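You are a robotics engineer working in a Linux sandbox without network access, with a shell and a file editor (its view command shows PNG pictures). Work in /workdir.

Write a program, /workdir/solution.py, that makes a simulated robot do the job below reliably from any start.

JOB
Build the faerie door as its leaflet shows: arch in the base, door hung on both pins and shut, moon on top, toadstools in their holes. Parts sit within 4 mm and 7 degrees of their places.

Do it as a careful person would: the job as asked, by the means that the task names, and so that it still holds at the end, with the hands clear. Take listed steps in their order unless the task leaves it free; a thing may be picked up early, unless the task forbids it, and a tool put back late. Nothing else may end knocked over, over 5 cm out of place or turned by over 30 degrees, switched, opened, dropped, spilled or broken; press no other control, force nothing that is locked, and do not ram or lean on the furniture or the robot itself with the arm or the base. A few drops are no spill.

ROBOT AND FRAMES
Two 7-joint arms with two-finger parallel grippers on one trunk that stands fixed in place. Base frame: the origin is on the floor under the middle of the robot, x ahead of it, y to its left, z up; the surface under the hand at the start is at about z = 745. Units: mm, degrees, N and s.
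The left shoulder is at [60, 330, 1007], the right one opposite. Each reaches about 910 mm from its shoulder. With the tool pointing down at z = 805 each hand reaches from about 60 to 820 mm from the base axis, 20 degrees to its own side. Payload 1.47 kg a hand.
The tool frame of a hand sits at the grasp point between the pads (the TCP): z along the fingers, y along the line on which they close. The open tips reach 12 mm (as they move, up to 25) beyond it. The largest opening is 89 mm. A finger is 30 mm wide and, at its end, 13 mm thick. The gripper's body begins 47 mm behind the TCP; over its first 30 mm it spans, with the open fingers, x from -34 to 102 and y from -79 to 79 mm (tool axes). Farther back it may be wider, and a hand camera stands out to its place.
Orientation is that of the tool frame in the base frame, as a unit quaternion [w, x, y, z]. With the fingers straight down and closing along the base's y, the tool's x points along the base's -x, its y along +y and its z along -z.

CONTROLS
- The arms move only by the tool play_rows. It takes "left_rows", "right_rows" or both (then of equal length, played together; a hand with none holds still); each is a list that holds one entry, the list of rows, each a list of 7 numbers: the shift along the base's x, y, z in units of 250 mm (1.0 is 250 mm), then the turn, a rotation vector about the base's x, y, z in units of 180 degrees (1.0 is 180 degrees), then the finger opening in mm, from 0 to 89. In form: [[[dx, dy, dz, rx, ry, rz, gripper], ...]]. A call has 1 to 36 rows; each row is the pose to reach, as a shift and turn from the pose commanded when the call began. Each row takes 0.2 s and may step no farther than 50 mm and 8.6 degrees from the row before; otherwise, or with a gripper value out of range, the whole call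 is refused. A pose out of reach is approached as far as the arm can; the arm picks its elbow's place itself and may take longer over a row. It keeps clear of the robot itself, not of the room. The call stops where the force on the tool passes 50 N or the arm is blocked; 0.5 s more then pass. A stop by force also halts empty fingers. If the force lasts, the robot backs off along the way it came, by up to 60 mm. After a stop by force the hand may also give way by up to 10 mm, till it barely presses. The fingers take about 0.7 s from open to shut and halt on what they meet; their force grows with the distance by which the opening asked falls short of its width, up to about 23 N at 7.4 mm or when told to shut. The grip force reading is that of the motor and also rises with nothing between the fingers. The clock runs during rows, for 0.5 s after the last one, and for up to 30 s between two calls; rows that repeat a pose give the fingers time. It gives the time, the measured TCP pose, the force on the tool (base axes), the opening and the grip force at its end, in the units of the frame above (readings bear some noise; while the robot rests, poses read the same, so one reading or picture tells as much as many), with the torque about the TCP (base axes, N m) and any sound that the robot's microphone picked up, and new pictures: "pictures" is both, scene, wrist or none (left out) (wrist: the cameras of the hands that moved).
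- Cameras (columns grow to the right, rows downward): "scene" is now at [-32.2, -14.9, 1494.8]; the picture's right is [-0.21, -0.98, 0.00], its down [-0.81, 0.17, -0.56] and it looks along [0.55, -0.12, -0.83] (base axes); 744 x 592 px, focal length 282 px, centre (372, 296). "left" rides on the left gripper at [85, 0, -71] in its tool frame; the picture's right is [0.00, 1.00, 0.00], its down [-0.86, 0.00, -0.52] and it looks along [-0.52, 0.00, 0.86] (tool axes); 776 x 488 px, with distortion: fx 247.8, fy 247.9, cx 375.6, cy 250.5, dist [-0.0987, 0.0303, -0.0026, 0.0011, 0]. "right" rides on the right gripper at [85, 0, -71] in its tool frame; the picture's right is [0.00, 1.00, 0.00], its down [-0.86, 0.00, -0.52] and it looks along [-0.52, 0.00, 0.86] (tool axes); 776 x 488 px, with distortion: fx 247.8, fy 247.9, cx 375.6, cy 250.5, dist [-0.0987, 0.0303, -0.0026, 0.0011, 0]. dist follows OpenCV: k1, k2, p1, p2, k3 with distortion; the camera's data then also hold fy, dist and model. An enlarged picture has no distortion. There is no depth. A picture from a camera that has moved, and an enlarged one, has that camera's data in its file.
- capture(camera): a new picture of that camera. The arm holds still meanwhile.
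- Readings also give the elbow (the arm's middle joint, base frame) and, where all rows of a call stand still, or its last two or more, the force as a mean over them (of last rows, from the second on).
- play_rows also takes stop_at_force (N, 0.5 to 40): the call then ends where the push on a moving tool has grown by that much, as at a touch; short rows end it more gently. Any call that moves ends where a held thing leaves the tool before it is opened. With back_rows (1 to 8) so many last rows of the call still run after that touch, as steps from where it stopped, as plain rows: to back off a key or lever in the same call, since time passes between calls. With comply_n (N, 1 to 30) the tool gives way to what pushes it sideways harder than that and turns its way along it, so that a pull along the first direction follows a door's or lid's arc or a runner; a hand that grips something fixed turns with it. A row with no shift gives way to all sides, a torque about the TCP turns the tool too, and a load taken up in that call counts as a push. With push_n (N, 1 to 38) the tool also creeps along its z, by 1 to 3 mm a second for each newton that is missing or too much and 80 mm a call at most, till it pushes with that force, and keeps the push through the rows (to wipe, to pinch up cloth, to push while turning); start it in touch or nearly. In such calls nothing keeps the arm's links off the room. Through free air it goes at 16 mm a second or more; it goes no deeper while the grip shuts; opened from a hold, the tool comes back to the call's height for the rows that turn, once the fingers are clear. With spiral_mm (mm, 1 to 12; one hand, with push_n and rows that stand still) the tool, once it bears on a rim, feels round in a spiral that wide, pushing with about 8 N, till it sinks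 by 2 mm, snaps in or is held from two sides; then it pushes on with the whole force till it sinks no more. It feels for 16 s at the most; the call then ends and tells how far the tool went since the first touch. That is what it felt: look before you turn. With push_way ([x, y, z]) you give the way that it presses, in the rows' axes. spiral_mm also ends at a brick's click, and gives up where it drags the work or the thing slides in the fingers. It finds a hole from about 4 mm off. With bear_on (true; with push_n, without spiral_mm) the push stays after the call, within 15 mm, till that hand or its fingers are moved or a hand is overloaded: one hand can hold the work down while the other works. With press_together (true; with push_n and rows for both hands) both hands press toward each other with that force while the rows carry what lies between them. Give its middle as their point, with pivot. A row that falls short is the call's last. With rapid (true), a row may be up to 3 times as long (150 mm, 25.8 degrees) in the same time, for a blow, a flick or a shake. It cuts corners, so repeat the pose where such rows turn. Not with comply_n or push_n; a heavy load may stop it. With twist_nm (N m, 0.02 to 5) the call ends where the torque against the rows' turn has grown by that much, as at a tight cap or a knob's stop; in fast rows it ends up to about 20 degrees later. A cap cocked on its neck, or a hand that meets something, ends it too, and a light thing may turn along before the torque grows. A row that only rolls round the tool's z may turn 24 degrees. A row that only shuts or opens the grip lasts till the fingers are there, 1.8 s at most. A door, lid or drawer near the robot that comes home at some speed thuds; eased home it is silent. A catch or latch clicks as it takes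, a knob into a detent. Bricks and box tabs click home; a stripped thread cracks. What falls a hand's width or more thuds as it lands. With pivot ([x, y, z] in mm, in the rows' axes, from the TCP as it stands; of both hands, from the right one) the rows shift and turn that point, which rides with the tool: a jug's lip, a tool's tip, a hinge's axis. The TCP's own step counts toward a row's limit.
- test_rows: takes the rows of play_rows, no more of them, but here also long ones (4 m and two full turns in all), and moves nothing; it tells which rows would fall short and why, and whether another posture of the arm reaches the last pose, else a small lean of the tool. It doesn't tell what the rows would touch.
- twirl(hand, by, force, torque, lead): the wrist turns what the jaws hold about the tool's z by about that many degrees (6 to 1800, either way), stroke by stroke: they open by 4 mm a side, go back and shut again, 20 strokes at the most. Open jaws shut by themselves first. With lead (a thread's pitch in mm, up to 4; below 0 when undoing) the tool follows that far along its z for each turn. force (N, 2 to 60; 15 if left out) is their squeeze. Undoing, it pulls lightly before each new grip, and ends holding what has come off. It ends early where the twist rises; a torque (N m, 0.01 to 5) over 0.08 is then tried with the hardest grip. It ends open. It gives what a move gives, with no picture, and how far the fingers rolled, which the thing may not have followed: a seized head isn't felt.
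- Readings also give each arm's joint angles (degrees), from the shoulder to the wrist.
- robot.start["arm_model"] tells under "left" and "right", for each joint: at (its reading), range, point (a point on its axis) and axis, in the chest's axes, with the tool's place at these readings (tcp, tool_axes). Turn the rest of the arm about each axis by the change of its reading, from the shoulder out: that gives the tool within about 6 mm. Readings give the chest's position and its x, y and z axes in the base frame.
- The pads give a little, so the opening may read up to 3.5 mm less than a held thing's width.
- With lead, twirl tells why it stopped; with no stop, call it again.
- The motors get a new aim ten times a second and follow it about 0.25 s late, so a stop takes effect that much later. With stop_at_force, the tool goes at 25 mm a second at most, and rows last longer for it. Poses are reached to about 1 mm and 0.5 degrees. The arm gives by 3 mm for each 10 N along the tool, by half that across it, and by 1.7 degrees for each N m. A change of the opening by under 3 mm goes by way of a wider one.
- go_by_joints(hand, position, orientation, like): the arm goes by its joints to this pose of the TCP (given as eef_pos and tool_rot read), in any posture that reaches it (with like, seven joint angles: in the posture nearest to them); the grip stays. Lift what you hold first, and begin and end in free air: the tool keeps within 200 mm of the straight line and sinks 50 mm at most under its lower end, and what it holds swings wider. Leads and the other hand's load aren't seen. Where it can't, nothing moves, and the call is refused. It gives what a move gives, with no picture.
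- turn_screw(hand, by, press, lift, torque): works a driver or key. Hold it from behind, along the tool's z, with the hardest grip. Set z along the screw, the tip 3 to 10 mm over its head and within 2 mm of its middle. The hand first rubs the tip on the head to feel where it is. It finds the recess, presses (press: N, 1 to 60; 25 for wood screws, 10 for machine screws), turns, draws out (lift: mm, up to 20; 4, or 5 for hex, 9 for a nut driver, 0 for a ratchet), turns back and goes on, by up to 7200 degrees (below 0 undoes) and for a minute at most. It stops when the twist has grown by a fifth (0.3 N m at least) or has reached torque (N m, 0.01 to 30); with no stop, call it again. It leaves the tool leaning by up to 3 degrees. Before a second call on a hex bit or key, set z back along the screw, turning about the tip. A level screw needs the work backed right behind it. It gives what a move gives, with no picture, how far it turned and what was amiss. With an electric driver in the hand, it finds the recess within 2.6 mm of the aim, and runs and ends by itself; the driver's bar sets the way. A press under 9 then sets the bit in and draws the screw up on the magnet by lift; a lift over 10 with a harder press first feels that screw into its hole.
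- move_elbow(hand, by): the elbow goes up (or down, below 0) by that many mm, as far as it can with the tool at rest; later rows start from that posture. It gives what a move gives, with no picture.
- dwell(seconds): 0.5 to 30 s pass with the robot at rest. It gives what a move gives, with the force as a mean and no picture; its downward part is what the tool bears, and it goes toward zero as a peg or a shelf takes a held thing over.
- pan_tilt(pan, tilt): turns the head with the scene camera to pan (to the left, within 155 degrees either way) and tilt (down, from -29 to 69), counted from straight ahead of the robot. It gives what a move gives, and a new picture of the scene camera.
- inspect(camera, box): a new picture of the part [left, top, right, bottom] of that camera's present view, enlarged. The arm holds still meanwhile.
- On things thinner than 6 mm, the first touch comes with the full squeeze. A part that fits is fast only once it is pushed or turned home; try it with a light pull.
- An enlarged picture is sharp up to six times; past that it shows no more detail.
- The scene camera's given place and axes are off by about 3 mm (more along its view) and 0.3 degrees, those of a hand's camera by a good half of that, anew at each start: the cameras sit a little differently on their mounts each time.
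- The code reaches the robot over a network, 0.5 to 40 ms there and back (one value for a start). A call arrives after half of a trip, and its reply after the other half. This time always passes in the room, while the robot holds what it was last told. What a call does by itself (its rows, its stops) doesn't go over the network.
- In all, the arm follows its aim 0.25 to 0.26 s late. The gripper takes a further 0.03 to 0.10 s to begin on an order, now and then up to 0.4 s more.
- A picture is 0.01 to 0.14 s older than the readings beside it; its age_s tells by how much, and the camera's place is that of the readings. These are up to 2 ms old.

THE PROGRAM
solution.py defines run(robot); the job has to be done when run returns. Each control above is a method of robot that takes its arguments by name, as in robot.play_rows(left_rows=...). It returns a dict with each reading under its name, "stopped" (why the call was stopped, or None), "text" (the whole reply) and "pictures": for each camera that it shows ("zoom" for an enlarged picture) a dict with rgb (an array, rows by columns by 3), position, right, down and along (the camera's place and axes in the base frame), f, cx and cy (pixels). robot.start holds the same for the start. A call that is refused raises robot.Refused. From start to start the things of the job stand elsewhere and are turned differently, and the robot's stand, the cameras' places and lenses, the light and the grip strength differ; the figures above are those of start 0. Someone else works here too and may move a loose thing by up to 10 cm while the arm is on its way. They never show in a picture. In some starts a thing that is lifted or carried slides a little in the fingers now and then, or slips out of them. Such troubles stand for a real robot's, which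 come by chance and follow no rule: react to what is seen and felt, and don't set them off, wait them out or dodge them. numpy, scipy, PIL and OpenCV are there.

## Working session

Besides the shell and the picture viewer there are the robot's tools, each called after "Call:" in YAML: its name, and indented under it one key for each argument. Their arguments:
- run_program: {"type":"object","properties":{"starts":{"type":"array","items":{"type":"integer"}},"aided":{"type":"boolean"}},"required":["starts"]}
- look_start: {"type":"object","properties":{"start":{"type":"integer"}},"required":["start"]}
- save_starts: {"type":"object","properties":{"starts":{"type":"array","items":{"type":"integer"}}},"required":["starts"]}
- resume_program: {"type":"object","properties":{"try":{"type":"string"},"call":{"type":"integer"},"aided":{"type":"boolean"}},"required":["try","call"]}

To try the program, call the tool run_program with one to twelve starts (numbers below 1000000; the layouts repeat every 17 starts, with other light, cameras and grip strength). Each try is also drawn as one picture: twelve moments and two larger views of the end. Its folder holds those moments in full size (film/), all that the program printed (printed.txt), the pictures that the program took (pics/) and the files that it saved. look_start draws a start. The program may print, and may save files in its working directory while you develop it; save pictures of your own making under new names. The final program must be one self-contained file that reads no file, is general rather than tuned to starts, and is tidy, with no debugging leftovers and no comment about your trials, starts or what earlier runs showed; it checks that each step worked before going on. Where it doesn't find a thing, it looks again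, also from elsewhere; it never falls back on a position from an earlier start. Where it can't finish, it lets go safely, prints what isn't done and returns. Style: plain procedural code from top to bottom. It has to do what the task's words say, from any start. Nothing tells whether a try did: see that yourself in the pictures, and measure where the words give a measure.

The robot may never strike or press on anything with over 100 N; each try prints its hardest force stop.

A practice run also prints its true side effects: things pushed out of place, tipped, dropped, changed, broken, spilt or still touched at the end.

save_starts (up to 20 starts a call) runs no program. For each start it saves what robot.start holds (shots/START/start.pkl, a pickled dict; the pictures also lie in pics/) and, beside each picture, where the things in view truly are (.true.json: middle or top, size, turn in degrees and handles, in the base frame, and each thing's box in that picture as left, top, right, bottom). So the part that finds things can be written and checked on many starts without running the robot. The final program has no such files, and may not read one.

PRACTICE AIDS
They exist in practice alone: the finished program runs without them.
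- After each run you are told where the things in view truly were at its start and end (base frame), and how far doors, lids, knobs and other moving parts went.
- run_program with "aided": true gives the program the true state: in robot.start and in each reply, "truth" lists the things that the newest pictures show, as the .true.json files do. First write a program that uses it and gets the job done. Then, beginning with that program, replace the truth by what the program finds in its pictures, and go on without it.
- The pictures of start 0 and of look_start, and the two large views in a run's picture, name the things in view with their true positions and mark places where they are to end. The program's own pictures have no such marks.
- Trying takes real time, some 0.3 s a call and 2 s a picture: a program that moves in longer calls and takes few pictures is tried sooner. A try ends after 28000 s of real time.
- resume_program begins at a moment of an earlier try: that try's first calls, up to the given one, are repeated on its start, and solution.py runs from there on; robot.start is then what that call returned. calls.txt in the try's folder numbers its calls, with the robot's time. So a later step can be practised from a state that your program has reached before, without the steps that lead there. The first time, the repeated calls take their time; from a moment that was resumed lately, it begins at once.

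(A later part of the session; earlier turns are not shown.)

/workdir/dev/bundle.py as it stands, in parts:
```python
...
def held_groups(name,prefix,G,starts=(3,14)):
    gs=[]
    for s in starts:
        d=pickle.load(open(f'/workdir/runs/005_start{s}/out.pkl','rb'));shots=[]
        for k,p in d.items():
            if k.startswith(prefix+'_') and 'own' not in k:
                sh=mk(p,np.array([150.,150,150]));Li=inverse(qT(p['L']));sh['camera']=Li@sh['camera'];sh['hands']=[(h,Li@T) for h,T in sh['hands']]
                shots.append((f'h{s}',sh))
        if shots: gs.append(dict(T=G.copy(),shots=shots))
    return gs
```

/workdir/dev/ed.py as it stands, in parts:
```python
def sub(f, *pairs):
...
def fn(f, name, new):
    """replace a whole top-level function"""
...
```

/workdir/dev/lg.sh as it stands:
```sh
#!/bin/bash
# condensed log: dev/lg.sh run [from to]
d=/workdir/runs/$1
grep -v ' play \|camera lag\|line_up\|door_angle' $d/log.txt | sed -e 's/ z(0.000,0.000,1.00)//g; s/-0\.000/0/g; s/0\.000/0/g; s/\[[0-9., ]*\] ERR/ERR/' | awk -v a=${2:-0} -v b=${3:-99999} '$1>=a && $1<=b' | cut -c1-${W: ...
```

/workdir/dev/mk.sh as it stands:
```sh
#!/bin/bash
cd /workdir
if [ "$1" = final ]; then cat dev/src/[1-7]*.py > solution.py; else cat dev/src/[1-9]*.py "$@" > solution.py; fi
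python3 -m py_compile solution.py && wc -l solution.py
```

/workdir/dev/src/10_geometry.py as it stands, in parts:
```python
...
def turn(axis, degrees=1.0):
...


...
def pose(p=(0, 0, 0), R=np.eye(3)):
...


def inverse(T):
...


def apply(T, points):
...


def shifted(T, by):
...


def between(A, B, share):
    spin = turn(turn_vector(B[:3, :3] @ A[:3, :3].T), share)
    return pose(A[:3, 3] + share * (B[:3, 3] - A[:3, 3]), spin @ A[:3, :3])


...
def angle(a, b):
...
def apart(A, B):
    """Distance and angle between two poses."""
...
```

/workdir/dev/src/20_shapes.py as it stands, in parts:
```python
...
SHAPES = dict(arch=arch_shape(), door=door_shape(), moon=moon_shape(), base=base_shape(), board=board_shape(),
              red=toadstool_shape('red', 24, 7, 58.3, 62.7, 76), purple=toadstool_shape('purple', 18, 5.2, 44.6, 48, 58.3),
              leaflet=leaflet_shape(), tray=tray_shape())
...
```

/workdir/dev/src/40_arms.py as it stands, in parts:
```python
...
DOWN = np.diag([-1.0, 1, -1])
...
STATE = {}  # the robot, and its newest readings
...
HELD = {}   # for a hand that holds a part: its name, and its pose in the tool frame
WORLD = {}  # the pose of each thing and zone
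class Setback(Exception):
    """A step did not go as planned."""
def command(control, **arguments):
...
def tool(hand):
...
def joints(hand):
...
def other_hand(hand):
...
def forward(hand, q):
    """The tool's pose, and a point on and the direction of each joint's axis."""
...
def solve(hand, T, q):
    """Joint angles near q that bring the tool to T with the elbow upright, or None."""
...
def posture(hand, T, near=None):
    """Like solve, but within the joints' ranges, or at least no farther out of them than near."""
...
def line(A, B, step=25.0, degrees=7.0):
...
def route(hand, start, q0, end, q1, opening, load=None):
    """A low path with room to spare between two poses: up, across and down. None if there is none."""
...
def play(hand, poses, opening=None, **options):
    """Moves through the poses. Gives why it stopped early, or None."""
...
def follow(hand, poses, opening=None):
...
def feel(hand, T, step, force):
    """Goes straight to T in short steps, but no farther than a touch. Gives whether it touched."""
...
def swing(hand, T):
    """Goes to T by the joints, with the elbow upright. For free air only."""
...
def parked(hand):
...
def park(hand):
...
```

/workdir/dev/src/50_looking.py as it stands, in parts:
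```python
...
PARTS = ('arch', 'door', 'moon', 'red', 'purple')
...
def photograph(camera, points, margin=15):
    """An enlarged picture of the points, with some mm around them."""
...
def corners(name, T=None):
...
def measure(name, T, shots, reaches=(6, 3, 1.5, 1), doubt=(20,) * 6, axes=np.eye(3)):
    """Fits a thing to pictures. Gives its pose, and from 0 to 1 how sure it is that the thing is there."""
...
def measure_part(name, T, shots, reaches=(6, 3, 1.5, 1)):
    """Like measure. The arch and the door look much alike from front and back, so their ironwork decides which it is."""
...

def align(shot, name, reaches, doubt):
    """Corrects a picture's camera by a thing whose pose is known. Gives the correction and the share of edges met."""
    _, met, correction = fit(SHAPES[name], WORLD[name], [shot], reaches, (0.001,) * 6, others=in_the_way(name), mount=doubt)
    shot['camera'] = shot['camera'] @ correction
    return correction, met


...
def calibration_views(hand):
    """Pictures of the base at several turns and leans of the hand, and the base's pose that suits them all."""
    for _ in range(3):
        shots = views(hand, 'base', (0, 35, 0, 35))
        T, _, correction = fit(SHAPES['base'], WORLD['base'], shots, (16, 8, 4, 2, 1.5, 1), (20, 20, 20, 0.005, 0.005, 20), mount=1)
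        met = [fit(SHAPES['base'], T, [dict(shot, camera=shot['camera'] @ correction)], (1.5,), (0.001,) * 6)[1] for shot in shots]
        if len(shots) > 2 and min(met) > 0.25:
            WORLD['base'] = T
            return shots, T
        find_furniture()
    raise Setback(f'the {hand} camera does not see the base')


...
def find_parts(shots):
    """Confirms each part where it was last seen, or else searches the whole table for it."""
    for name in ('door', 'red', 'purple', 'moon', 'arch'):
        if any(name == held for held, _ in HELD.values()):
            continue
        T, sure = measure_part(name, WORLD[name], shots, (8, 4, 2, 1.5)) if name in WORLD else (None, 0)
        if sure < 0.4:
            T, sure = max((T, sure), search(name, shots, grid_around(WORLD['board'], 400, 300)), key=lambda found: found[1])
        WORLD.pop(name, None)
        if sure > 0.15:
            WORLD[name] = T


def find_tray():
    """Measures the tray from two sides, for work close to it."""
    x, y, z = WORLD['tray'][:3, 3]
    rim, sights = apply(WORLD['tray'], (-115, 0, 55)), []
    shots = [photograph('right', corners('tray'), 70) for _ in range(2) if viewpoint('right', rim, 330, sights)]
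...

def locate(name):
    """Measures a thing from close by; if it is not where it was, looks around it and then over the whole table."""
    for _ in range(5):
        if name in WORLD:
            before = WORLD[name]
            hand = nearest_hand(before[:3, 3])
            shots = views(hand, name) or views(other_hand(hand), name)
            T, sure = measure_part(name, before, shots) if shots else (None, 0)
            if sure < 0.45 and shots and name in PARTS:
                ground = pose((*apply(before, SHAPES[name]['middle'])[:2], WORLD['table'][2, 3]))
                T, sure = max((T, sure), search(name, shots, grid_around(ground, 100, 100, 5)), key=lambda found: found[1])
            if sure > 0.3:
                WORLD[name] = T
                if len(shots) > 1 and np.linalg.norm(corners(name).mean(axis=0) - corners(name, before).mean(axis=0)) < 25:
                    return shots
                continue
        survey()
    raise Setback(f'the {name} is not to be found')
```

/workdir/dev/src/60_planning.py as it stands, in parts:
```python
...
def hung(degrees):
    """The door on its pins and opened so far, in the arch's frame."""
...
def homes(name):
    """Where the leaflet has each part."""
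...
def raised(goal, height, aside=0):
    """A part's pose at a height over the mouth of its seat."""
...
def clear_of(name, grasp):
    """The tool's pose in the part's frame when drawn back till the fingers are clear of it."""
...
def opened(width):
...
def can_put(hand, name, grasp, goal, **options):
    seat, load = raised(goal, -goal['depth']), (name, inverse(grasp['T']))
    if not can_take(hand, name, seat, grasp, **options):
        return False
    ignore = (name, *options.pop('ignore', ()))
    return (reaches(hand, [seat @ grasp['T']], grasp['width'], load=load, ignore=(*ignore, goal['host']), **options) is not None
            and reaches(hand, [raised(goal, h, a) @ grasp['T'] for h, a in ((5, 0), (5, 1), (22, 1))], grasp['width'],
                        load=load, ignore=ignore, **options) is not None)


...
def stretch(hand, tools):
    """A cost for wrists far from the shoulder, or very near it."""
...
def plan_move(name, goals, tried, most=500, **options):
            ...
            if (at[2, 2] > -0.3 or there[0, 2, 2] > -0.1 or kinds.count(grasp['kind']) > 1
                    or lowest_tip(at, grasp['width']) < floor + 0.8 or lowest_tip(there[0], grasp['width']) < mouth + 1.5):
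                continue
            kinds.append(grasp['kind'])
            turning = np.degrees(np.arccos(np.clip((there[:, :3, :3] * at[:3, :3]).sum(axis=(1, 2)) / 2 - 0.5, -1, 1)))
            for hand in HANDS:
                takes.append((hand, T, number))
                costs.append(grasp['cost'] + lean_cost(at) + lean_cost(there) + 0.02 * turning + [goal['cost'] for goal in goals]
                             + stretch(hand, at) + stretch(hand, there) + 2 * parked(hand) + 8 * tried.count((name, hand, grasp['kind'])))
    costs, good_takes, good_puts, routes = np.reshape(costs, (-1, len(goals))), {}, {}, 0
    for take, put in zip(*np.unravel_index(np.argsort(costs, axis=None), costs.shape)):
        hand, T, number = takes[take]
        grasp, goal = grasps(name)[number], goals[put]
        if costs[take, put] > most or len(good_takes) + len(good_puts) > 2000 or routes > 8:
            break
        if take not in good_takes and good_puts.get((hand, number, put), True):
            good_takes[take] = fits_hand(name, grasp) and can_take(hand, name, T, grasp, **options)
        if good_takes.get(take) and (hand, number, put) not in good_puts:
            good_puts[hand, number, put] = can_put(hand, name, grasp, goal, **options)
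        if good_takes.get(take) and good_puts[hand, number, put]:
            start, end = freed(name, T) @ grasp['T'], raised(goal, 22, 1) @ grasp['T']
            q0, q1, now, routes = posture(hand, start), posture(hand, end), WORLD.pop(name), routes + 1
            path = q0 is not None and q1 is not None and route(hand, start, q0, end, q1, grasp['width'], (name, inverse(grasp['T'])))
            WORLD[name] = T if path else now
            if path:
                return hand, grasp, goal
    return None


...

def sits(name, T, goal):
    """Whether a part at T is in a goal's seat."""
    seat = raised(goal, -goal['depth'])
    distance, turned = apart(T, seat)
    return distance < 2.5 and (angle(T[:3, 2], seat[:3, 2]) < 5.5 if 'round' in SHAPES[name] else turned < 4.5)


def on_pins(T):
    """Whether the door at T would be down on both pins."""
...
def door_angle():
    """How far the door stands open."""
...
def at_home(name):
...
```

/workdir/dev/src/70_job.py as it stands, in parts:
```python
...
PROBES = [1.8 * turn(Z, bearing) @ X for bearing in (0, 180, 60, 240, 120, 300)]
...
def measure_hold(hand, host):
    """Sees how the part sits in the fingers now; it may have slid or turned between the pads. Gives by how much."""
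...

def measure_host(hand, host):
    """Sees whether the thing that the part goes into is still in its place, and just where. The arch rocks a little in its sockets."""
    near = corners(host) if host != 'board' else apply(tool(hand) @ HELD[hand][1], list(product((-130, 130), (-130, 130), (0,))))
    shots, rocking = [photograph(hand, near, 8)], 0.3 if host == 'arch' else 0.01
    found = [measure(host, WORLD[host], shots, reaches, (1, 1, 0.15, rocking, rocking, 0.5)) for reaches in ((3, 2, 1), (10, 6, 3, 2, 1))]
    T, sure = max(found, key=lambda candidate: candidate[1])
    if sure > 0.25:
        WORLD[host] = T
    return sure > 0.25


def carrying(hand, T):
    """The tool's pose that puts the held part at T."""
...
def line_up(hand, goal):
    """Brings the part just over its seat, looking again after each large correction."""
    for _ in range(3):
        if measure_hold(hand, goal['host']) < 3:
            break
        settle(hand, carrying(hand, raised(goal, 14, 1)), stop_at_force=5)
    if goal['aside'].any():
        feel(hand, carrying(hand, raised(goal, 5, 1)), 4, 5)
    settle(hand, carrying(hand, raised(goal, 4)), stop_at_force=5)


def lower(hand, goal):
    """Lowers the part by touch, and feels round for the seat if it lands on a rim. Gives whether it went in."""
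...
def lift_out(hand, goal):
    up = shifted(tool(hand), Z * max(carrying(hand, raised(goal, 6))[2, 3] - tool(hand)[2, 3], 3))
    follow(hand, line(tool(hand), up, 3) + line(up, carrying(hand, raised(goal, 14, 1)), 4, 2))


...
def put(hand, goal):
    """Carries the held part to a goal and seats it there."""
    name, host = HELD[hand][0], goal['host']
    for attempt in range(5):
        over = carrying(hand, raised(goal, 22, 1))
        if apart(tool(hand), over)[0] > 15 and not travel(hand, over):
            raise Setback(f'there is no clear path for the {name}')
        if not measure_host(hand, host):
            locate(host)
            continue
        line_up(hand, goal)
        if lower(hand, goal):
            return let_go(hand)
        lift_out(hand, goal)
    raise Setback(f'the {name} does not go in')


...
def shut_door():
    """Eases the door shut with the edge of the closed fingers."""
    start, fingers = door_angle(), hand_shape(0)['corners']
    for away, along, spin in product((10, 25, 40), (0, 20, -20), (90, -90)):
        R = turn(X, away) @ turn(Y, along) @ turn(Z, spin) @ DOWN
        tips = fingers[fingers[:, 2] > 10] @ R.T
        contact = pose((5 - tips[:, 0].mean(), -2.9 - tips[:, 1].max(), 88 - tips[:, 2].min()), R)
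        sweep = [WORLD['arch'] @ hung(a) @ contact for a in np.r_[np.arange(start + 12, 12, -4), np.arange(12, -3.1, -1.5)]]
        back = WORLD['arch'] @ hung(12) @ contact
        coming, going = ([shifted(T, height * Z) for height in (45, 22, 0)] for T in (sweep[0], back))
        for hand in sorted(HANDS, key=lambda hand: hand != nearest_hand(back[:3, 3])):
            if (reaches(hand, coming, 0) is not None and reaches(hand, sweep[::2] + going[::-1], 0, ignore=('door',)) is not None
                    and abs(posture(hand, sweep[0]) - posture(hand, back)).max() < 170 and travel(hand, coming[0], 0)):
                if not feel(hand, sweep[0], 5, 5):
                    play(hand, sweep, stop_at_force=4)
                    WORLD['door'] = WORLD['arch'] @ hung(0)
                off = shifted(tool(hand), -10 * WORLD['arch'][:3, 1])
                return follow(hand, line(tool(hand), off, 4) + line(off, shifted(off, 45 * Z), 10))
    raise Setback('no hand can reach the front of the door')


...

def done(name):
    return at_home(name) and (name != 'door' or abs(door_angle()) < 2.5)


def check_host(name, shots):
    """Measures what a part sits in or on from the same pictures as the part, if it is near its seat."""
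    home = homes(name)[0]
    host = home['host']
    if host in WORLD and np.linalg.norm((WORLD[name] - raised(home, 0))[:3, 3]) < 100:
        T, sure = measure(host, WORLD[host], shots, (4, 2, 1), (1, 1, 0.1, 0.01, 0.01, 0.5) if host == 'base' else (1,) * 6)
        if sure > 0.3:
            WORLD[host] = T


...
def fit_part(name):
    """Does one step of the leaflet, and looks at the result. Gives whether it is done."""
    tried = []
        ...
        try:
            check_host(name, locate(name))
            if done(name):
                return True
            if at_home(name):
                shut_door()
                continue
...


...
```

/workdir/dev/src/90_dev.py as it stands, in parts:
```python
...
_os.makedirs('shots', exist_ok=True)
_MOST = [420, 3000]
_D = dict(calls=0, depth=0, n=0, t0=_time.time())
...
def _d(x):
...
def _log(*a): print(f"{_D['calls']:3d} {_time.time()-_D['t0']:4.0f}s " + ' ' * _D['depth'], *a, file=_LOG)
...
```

```bash
cd /workdir && for r in 11 15; do grep -A7 " unfinished $" runs/016_start$r/log.txt | head -0; W=170 dev/lg.sh 016_start$r 205 300 | grep "unfinished\|purple\|red\|door" | cut -c1-170 | head -32; done; W=170 dev/lg.sh 016_start7 170 225 | grep -v "measure base" | cut -c1-170
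```

```text
206  756s   locate purple 
210  773s    measure purple [#76,#77] <510.2,8.7,766.5 yaw5.8 z(0.005,-0.006,1.00)> sure 0.86 moved ERR[-0.6  0.5 -0.5] tilt0.4/0 yaw-160.2
210  773s  unfinished 
216  805s   measure door [#78,#79,#80] <494.2,-77.5,784.4 yaw-135.2 z(-0.015,-0.008,1.00)> sure 0.59 moved ERR[ 0.5  0.2 -1. ] tilt1.0/1 yaw-0.2
216  805s   measure red [#78,#79,#80] <414.6,-94.4,765.7 yaw26.0 z(-0.017,-0.021,1.00)> sure 0.72 moved ERR[ 0.9 -0.2 -1.3] tilt1.6/0 yaw152.0
216  805s   measure purple [#78,#79,#80] <508.1,6.2,766.7 yaw5.8 z(0.057,0.035,1.00)> sure 0.66 moved ERR[-1.2 -0.8 -0.4] tilt3.8/0 yaw-160.2
216  805s  unfinished -> [purple]
216  805s  fit_part purple 
216  805s   locate purple 
220  824s    measure purple [#81,#82] <509.9,7.5,765.9 yaw5.9 z(0.026,0.013,1.00)> sure 0.83 moved ERR[-0.3 -0.1 -1.1] tilt1.7/0 yaw-160.1
220  824s  unfinished 
226  857s   measure door [#83,#84,#85] <492.9,-76.3,783.4 yaw-135.7 z(0.002,-0.007,1.00)> sure 0.43 moved ERR[ 0.3  1.4 -2. ] tilt0.4/1 yaw-0.7
226  857s   measure red [#83,#84,#85] <414.4,-91.8,765.9 yaw26.0 z(-0.026,-0.056,1.00)> sure 0.48 moved ERR[ 0.4  1.1 -1.2] tilt3.5/0 yaw152.0
226  857s   measure purple [#83,#84,#85] <510.2,6.2,766.5 yaw5.9 z(0.007,0.041,1.00)> sure 0.65 moved ERR[-0.6 -0.6 -0.6] tilt2.4/0 yaw-160.1
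226  857s  unfinished -> [red]
226  857s  fit_part red 
226  857s   locate red 
231  879s    measure red [#86,#87] <412.4,-95.1,765.5 yaw26.0 z(0.002,-0.001,1.00)> sure 0.80 moved ERR[-0.5 -0.2 -1.5] tilt0.1/0 yaw152.0
231  880s  unfinished 
238  919s   measure door [#88,#89,#90] <493.8,-77.3,784.1 yaw-135.2 z(-0.013,-0.010,1.00)> sure 0.59 moved ERR[ 0.2  0.3 -1.2] tilt1.0/1 yaw-0.2
238  919s   measure red [#88,#89,#90] <415.0,-93.6,765.3 yaw26.0 z(-0.027,-0.032,1.00)> sure 0.74 moved ERR[ 0.9  0.2 -1.7] tilt2.4/0 yaw152.0
238  919s   measure purple [#88,#89,#90] <508.7,6.9,766.1 yaw5.8 z(0.043,0.029,1.00)> sure 0.68 moved ERR[-1.1 -0.3 -0.9] tilt3.0/0 yaw-160.2
238  919s  unfinished -> [red]
238  919s  fit_part red 
238  919s   locate red 
242  937s    measure red [#91,#92] <413.3,-95.7,765.1 yaw26.0 z(0.001,0.008,1.00)> sure 0.79 moved ERR[ 0.3 -0.4 -1.9] tilt0.5/0 yaw152.0
244  944s  END door <-0.8,-12.7,16.8 yaw-1.4 z(0.016,-0.003,1.00)>
244  944s  END red <67.8,-25.9,11.3 yaw160.2 z(-0.006,-0.005,1.00)>
244  944s  END purple <-72.2,-29.0,12.4 yaw140.0 z(-0.051,0.011,1.00)>
208  847s     hold purple #73 [0.69, 0.6] shift [ 1.1 -0.2 -0.2] turn [0.4 0.9 0. ] ERR[ 0.4 -0.8  0.2] tilt1.2/0 yaw-18.0
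210  854s   locate purple 
214  870s    measure purple [#76,#77] <543.5,-8.2,767.6 yaw-34.0 z(-0.002,-0.005,1.00)> sure 0.85 moved ERR[ 0.5 -0.4  0.6] tilt0.3/0 yaw-18.0
214  871s  unfinished 
221  905s   measure door [#78,#79,#80] <497.9,-81.3,786.5 yaw-155.5 z(-0.023,-0.017,1.00)> sure 0.58 moved ERR[0.8 0.6 1.3] tilt1.6/1 yaw0.5
221  906s   measure red [#78,#79,#80] <417.4,-70.7,766.4 yaw66.1 z(-0.011,-0.012,1.00)> sure 0.56 moved ERR[-0.   0.9 -0.6] tilt0.9/0 yaw-42.9
221  906s   measure purple [#78,#79,#80] <540.6,-10.4,766.8 yaw-34.1 z(0.051,0.044,1.00)> sure 0.65 moved ERR[-0.9 -1.1 -0.3] tilt3.8/0 yaw-18.1
221  906s  unfinished -> [purple]
221  906s  fit_part purple 
221  906s   locate purple 
225  922s    measure purple [#81,#82] <543.4,-8.2,766.9 yaw-34.0 z(-0.003,-0.006,1.00)> sure 0.86 moved ERR[ 0.4 -0.3 -0.1] tilt0.4/0 yaw-18.0
225  922s  unfinished 
232  960s   measure door [#83,#84,#85] <497.2,-81.8,786.9 yaw-155.9 z(-0.013,-0.014,1.00)> sure 0.56 moved ERR[0.6 0.2 1.6] tilt1.1/1 yaw0.1
232  960s   measure red [#83,#84,#85] <416.5,-71.8,766.7 yaw66.1 z(0.005,-0.001,1.00)> sure 0.56 moved ERR[-0.3  0.2 -0.3] tilt0.3/0 yaw-42.9
232  960s   measure purple [#83,#84,#85] <540.1,-9.5,766.7 yaw-34.0 z(0.068,0.013,1.00)> sure 0.62 moved ERR[-0.9 -1.2 -0.4] tilt3.9/0 yaw-18.0
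232  960s  unfinished -> [purple]
232  960s  fit_part purple 
232  960s   locate purple 
236  982s    measure purple [#86,#87] <543.1,-8.3,766.6 yaw-34.0 z(-0.001,-0.005,1.00)> sure 0.87 moved ERR[ 0.  -0.5 -0.4] tilt0.3/0 yaw-18.0
236  982s  unfinished 
243 1023s   measure door [#88,#89,#90] <498.0,-81.7,787.6 yaw-155.9 z(-0.022,-0.016,1.00)> sure 0.54 moved ERR[1.  0.2 2.4] tilt1.5/1 yaw0.1
243 1023s   measure red [#88,#89,#90] <416.7,-71.8,766.6 yaw66.1 z(0.004,-0.001,1.00)> sure 0.58 moved ERR[-0.2  0.2 -0.4] tilt0.2/0 yaw-42.9
243 1023s   measure purple [#88,#89,#90] <540.7,-9.5,766.8 yaw-34.0 z(0.058,0.011,1.00)> sure 0.56 moved ERR[-0.6 -1.2 -0.3] tilt3.4/0 yaw-18.0
243 1023s  unfinished -> [door,purple]
243 1023s  fit_part door 
243 1023s   locate door 
247 1049s    measure door [#91,#92] <496.8,-81.8,786.0 yaw-155.5 z(-0.017,-0.008,1.00)> sure 0.68 moved ERR[0.1 0.6 0.6] tilt1.1/1 yaw0.5
247 1049s    measure door [#91,#92] <496.6,-82.1,785.3 yaw24.6 z(-0.008,-0.004,1.00)> sure 0.58 moved ERR[-10.1 -15.2  -0.3] tilt0.5/1 yaw-179.4
247 1050s  fit_part purple 
247 1050s   locate purple 
251 1070s    measure purple [#93,#94] <543.5,-8.6,766.7 yaw-33.9 z(-0.004,-0.003,1.00)> sure 0.83 moved ERR[ 0.4 -0.7 -0.3] tilt0.3/0 yaw-17.9
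253 1075s  END door <-0.9,-13.7,17.9 yaw-1.9 z(0.021,-0.003,1.00)>
171  668s   put right goal(base<68.0,-26.0,13.0 yaw0.0>) 
176  688s     hold red #58 [0.64, 0.67] shift [-0.8 -0.5 -0.7] turn [-0.1 -0.3 -0. ] ERR[ 0.2 -0.8 -0.3] tilt0.4/0 yaw24.4
177  692s    lower right goal(base<68.0,-26.0,13.0 yaw0.0>) 
181  703s     hold red #61 [0.62, 0.64] shift [0.2 0.3 0.4] turn [-0.6  0.3 -0. ] ERR[ 0.6 -0.8 -1.1] tilt0.7/0 yaw24.7
181  703s    lower -> True
181  703s    let_go right 
183  709s   locate red 
187  728s    measure red [#64,#65] <637.9,-7.2,765.7 yaw91.7 z(0.021,-0.026,1.00)> sure 0.88 moved ERR[-0.3  0.8 -1.3] tilt1.9/0 yaw24.7
187  728s   locate -> [#64,#65]
187  730s    plan_move red -> [right,grasp(0, 0, 180)c0<0.0,0.0,69.3 yaw-90.0 z(0,0,-1.00)>,goal(base<68.0,-26.0,13.0 yaw40.0>)] (1.4s)
187  730s   next_move red -> [red,right,grasp(0, 0, 180)c0<0.0,0.0,69.3 yaw-90.0 z(0,0,-1.00)>,goal(base<68.0,-26.0,13.0 yaw40.0>)] (1.4s)
187  730s   take right red grasp(0, 0, 180)c0<0.0,0.0,69.3 yaw-90.0 z(0,0,-1.00)> 
189  736s    measure red [#66] <637.5,-7.0,765.7 yaw129.8 z(0.021,-0.025,1.00)> sure 0.90 moved ERR[-0.7  1.1 -1.3] tilt1.9/0 yaw62.8
197  750s   put right goal(base<68.0,-26.0,13.0 yaw40.0>) 
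201  757s     hold red #68 [0.62, 0.63] shift [-0.7  3.1 -2.2] turn [-3.3 -0.3 -0. ] ERR[ 0.1  0.5 -0.1] tilt1.5/2 yaw62.8
207  769s     hold red #71 [0.62, 0.65] shift [ 0.   0.1 -0.3] turn [-0.2 -0.1  0. ] ERR[-0.4  0.5  0.4] tilt0.3/0 yaw63.5
210  775s    lower right goal(base<68.0,-26.0,13.0 yaw40.0>) 
214  791s     hold red #74 [0.61, 0.63] shift [-0.1 -0.2  0.5] turn [ 0.3  0.1 -0. ] ERR[-0.1  0.4 -0.1] tilt0.6/1 yaw63.5
214  791s    lower -> True
214  791s    let_go right 
216  796s   locate red 
221  817s    measure red [#77,#78] <639.5,-10.1,765.7 yaw131.5 z(0,0.025,1.00)> sure 0.71 moved ERR[-0.5 -0.1 -1.3] tilt1.4/0 yaw63.5
221  817s   locate -> [#77,#78]
221  818s  fit_part -> True
221  818s  fit_part purple 
221  818s   locate purple 
225  839s    measure purple [#79,#80] <378.3,-122.6,753.3 yaw18.0 z(-0.005,0.002,1.00)> sure 0.74 moved ERR[ 0.2  0.4 -0.7] tilt0.3/0 yaw121.0
225  839s   locate -> [#79,#80]
225  843s    plan_move purple -> [right,grasp(0, 0, 0)c0<0.0,0.0,56.0 yaw90.0 z(0,0,-1.00)>,goal(base<-73.9,-28.0,13.0 yaw0.0>)] (4.3s)
225  843s   next_move purple -> [purple,right,grasp(0, 0, 0)c0<0.0,0.0,56.0 yaw90.0 z(0,0,-1.00)>,goal(base<-73.9,-28.0,13.0 yaw0.0>)] (4.3s)
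225  843s   take right purple grasp(0, 0, 0)c0<0.0,0.0,56.0 yaw90.0 z(0,0,-1.00)> 
```

```bash
cd /workdir && python3 - <<'E'
exec(open('dev/ed.py').read())
fn('60','sits','''def sits(name, T, goal):
    """Whether a part at T is in a goal's seat; beside it, the part would stand higher."""
    seat = raised(goal, -goal['depth'])
    x, y, z = (inverse(seat) @ T)[:3, 3]
    turned = angle(T[:3, 2], seat[:3, 2]) if 'round' in SHAPES[name] else apart(T, seat)[1]
    return np.hypot(x, y) < 5 and -4 < z < 2.8 and turned < 6.5''')
sub('10','''def between(''','''def upright(T):
    return pose(T[:3, 3], turn(Z, np.degrees(np.arctan2(T[1, 0], T[0, 0]))))


def between(''')
# travel split into planning and moving
fn('40','travel','''def way_to(hand, T, opening):
    """How the hand and its load get to T: the pose to swing out to if it is parked, and the path on. None if there is none."""
    q1, load, start = posture(hand, T), HELD.get(hand), tool(hand)
    if q1 is None:
        return None
    if parked(hand):
        ready = posture(hand, pose((440, 110 if hand == 'left' else -110, WORLD['table'][2, 3] + 340), DOWN))
        q0 = np.r_[ready[:6], q1[6]]
        start = forward(hand, q0)[0]
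    else:
        q0 = solve(hand, start, joints(hand))
    poses = route(hand, start, joints(hand) if q0 is None else q0, T, q1, STATE[hand + '_grip_width'] if load else opening, load)
    return poses and (start, poses)


def travel(hand, T, opening=89):
    """Takes the hand and its load to T, with the other arm out of the way. Gives whether there was a clear path."""
    way = way_to(hand, T, opening)
    if way:
        park(other_hand(hand))
        if parked(hand):
            swing(hand, way[0])
        follow(hand, way[1], None if hand in HELD else opening)
        sag = forward(hand, posture(hand, T))[1][3, 2] - forward(hand, joints(hand))[1][3, 2]
        if sag > 35:
            command('move_elbow', hand=hand, by=float(sag))
    return bool(way)''')
sub('60','''            WORLD[name] = T if path else now
            if path:
                return hand, grasp, goal
''','''            WORLD[name] = T
            if path:
                good_takes[take] = way_to(hand, T @ clear_of(name, grasp['T']), opened(grasp['width']))
                if good_takes[take]:
                    return hand, grasp, goal
            WORLD[name] = now
''','''8 * tried.count((name, hand, grasp['kind'])))''','''8 * tried.count((name, hand, grasp['kind'])) ** 6)''','routes > 8','routes > 12')
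sub('50','''        T, sure = measure_part(name, WORLD[name], shots, (8, 4, 2, 1.5)) if name in WORLD else (None, 0)''','''        T, sure = measure(name, WORLD[name], shots, (8, 4, 2, 1.5)) if name in WORLD else (None, 0)''',
'''def align(''','''def measure_host(host, shots):
    """Sees whether a thing that parts go into is still in its place, and just where. The arch can lean in its sockets."""
    leans, rocking = ((-5, 0, 5), 0.3) if host == 'arch' else ((), 0.01)
    found = []
    for guess in [WORLD[host]] + [upright(WORLD[host]) @ pose(R=turn(X, lean)) for lean in leans]:
        if all(sure < 0.5 for _, sure in found):
            found += [measure(host, guess, shots, reaches, (1, 1, 0.15, rocking, rocking, 0.5)) for reaches in ((3, 2, 1), (10, 6, 3, 2, 1))]
    T, sure = max(found, key=lambda candidate: candidate[1])
    if sure > 0.25:
        WORLD[host] = T
    return sure > 0.25


def check_host(name, shots):
    """If a part is near its seat, measures its host from the same pictures; a seated part moves along with it."""
    home = homes(name)[0] if name in PARTS else None
    if home and home['host'] in WORLD and np.linalg.norm((WORLD[name] - raised(home, 0))[:3, 3]) < 100:
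        seated, on_host = at_home(name), inverse(WORLD[home['host']]) @ WORLD[name]
        if measure_host(home['host'], shots) and seated:
            WORLD[name] = WORLD[home['host']] @ on_host


def align(''',
'''            T, sure = measure_part(name, before, shots) if shots else (None, 0)
''','''            if shots:
                check_host(name, shots)
            T, sure = measure_part(name, WORLD[name], shots) if shots else (None, 0)
''','''                    return shots
''','''                    return
''')
fn('70','check_host','')
fn('70','measure_host','''def host_in_place(hand, host):
    """A look from the carrying hand at what its part goes into."""
    near = corners(host) if host != 'board' else apply(tool(hand) @ HELD[hand][1], list(product((-130, 130), (-130, 130), (0,))))
    return measure_host(host, [photograph(hand, near, 8)])''')
fn('70','lower','''def lower(hand, goal, grope):
    """Lowers the part by touch; with grope, it feels round for the seat if it lands on the rim. Gives whether it went in."""
    name, host, depth = HELD[hand][0], goal['host'], goal['depth']
    seat = carrying(hand, raised(goal, -depth))
    below = shifted(seat, -2.5 * Z)

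    def height():
        return tool(hand)[2, 3] - seat[2, 3]

    feel(hand, below, 1.5, 3)
    if not depth:
        return True
    rough, grope = height() > 1.5, grope and abs(height() - depth) < 3
    if grope and host != 'arch':
        play(hand, [tool(hand)] * 2, push_n=5, spiral_mm=3, push_way=[0, 0, -1])
    for aside in PROBES if grope and host == 'arch' else ():
        if height() > depth - 3:
            up, over = shifted(tool(hand), 4 * Z), shifted(seat, aside + (height() + 4) * Z)
            play(hand, [up, up, over, over] + line(over, shifted(below, aside), 1.5), stop_at_force=3)
    if 1.5 < height() <= depth - 3:
        feel(hand, shifted(tool(hand), -(height() + 2.5) * Z), 1, 8)
    if rough:
        host_in_place(hand, host)
    measure_hold(hand, host)
    T = tool(hand) @ HELD[hand][1]
    return on_pins(T) if goal['aside'].any() else sits(name, T, goal)''')
sub('70','''        feel(hand, carrying(hand, raised(goal, 5, 1)), 4, 5)
''','''        feel(hand, carrying(hand, raised(goal, 11, 1)), 4, 5)
        feel(hand, carrying(hand, raised(goal, 11)), 4, 5)
        measure_hold(hand, goal['host'])
''','raised(goal, 6))[2, 3]','raised(goal, 10))[2, 3]','if not measure_host(hand, host):','if not host_in_place(hand, host):','if lower(hand, goal):','if lower(hand, goal, attempt > 0):',
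'''            check_host(name, locate(name))
''','''            locate(name)
''','''            if at_home(name):
                shut_door()''','''            if name in ('arch', 'door') and at_home('door'):
                shut_door()''',
'''    """Eases the door shut with the edge of the closed fingers."""''','''    """Eases the door shut with the edge of the closed fingers, which also sets a forward leaning arch upright."""''',
'''        sweep = [WORLD['arch'] @ hung(a) @ contact for a in np.r_[np.arange(start + 12, 12, -4), np.arange(12, -3.1, -1.5)]]
''','''        sweep = [WORLD['arch'] @ hung(a) @ contact for a in np.arange(max(start, 0) + 12, 11, -4)]
        sweep += [upright(WORLD['arch']) @ hung(a) @ contact for a in np.arange(12, -3.1, -1.5)]
''','''                    WORLD['door'] = WORLD['arch'] @ hung(0)
''','''                    WORLD.update(arch=upright(WORLD['arch']), door=upright(WORLD['arch']) @ hung(0))
''')
fn('70','done','''def done(name):
    if not at_home(name):
        return False
    straight = name not in ('arch', 'door') or angle(WORLD['arch'][:3, 2], Z) < 1.5
    return straight and (name != 'door' or abs(door_angle()) < 2.5)''')
sub('60','((5, 0), (5, 1), (22, 1))','((5, 0), (11, 0), (11, 1), (22, 1))')
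E
dev/mk.sh; grep -n "def on_pins" -B3 -A6 dev/src/60*; sed -n '/^def plan_move/,/^def first_plan/p' dev/src/60* | tail -22
```

```text
1830 solution.py
249-    return np.hypot(x, y) < 5 and -4 < z < 2.8 and turned < 6.5
250-
251-
252:def on_pins(T):
253-    """Whether the door at T would be down on both pins."""
254-    rings = np.outer((22, 72), Z)
255-    return np.linalg.norm(apply(inverse(WORLD['arch']) @ T, HINGE_ON_DOOR + rings) - HINGE_ON_ARCH - rings, axis=1).max() < 2.8
256-
257-
258-def door_angle():
        hand, T, number = takes[take]
        grasp, goal = grasps(name)[number], goals[put]
        if costs[take, put] > most or len(good_takes) + len(good_puts) > 2000 or routes > 12:
            break
        if take not in good_takes and good_puts.get((hand, number, put), True):
            good_takes[take] = fits_hand(name, grasp) and can_take(hand, name, T, grasp, **options)
        if good_takes.get(take) and (hand, number, put) not in good_puts:
            good_puts[hand, number, put] = can_put(hand, name, grasp, goal, **options)
        if good_takes.get(take) and good_puts[hand, number, put]:
            start, end = freed(name, T) @ grasp['T'], raised(goal, 22, 1) @ grasp['T']
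            q0, q1, now, routes = posture(hand, start), posture(hand, end), WORLD.pop(name), routes + 1
            path = q0 is not None and q1 is not None and route(hand, start, q0, end, q1, grasp['width'], (name, inverse(grasp['T'])))
            WORLD[name] = T
            if path:
                good_takes[take] = way_to(hand, T @ clear_of(name, grasp['T']), opened(grasp['width']))
                if good_takes[take]:
                    return hand, grasp, goal
            WORLD[name] = now
    return None


def first_plan(name, ways, tried):
```

```bash
cd /workdir && python3 - <<'E'
exec(open('dev/ed.py').read())
sub('60','''                             + stretch(hand, at) + stretch(hand, there) + 2 * parked(hand) + 8 * tried.count((name, hand, grasp['kind'])) ** 6)''',
'''                             + stretch(hand, at) + stretch(hand, there) + 2 * parked(hand)
                             + (0, 8, np.inf)[tried.count((name, hand, grasp['kind']))])''')
sub('90',"_MOST = [420, 3000]","_MOST = [620, 3600]")
E
cat > dev/exp_drop.py <<'E'


# ======== practice: let go of some parts once in mid-carry
_DROP = set(_DROPS)
_follow = follow
def follow(hand, poses, opening=None):
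    import sys
    if hand in HELD and HELD[hand][0] in _DROP and sys._getframe(1).f_code.co_name == 'travel':
        name = HELD[hand][0]; _DROP.discard(name)
        rng = np.random.default_rng(int(abs(STATE['robot'].start['left_eef_pos'][0]) * 10) + len(name) + _SEED)
        k = max(1, int(len(poses) * rng.uniform(0, 0.95)))
        play(hand, poses[:k]); _log('DROP', name, k, len(poses), _d(tool(hand) @ HELD[hand][1])); HELD.pop(hand)
        play(hand, [tool(hand)] * 2 + poses[k:k + 3], min(89, STATE[hand + '_grip_width'] + 8))
        raise Setback(f'the {name} was let go')
    return _follow(hand, poses, opening)
_fit_part = fit_part
def fit_part(name):
    ok = _fit_part(name)
    if name == _LAST or not ok: raise RuntimeError(f'practice over {name} {ok}')
    return ok
E
echo "_DROPS=['arch','door'];_LAST='door';_SEED=0" > /tmp/cfg.py; dev/mk.sh /tmp/cfg.py dev/exp_drop.py; timeout 200 python3 dev/chain.py layouts 1 5 15; rm -rf runs/00*/shots runs/01[0-4]*/shots; du -sh runs; free -m
```

```text
1852 solution.py
1 arch:l(0,0,0)c5 0>0 base 1s | door:l(0,0,0)c4 0>0 arch 1s | moon:l(2,0,180)c6 0>0 arch 1s | red:r(0,0,180)c0 0>0 base 1s | purple:r(0,0,180)c0 0>0 base 2s
5 arch:r(0,0,0)c5 0>0 base 0s | door:r(0,0,0)c4 0>0 arch 1s | moon:r(2,70,180)c22 22>70 arch 1s | red:r(0,0,180)c0 0>0 base 1s | purple:r(0,0,180)c0 0>0 base 2s
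15 arch:l(0,0,0)c5 0>0 base 0s | door:r(0,0,0)c4 0>0 arch 0s | moon:r(2,0,180)c6 0>0 arch 1s | red:l(0,-70,0)c1 15>70 base 3s | purple:l(0,0,0)c0 0>0 base 1s
700M	runs
               total        used        free      shared  buff/cache   available
Mem:            3987         347        3507          13         354        3639
Swap:              0           0           0
```

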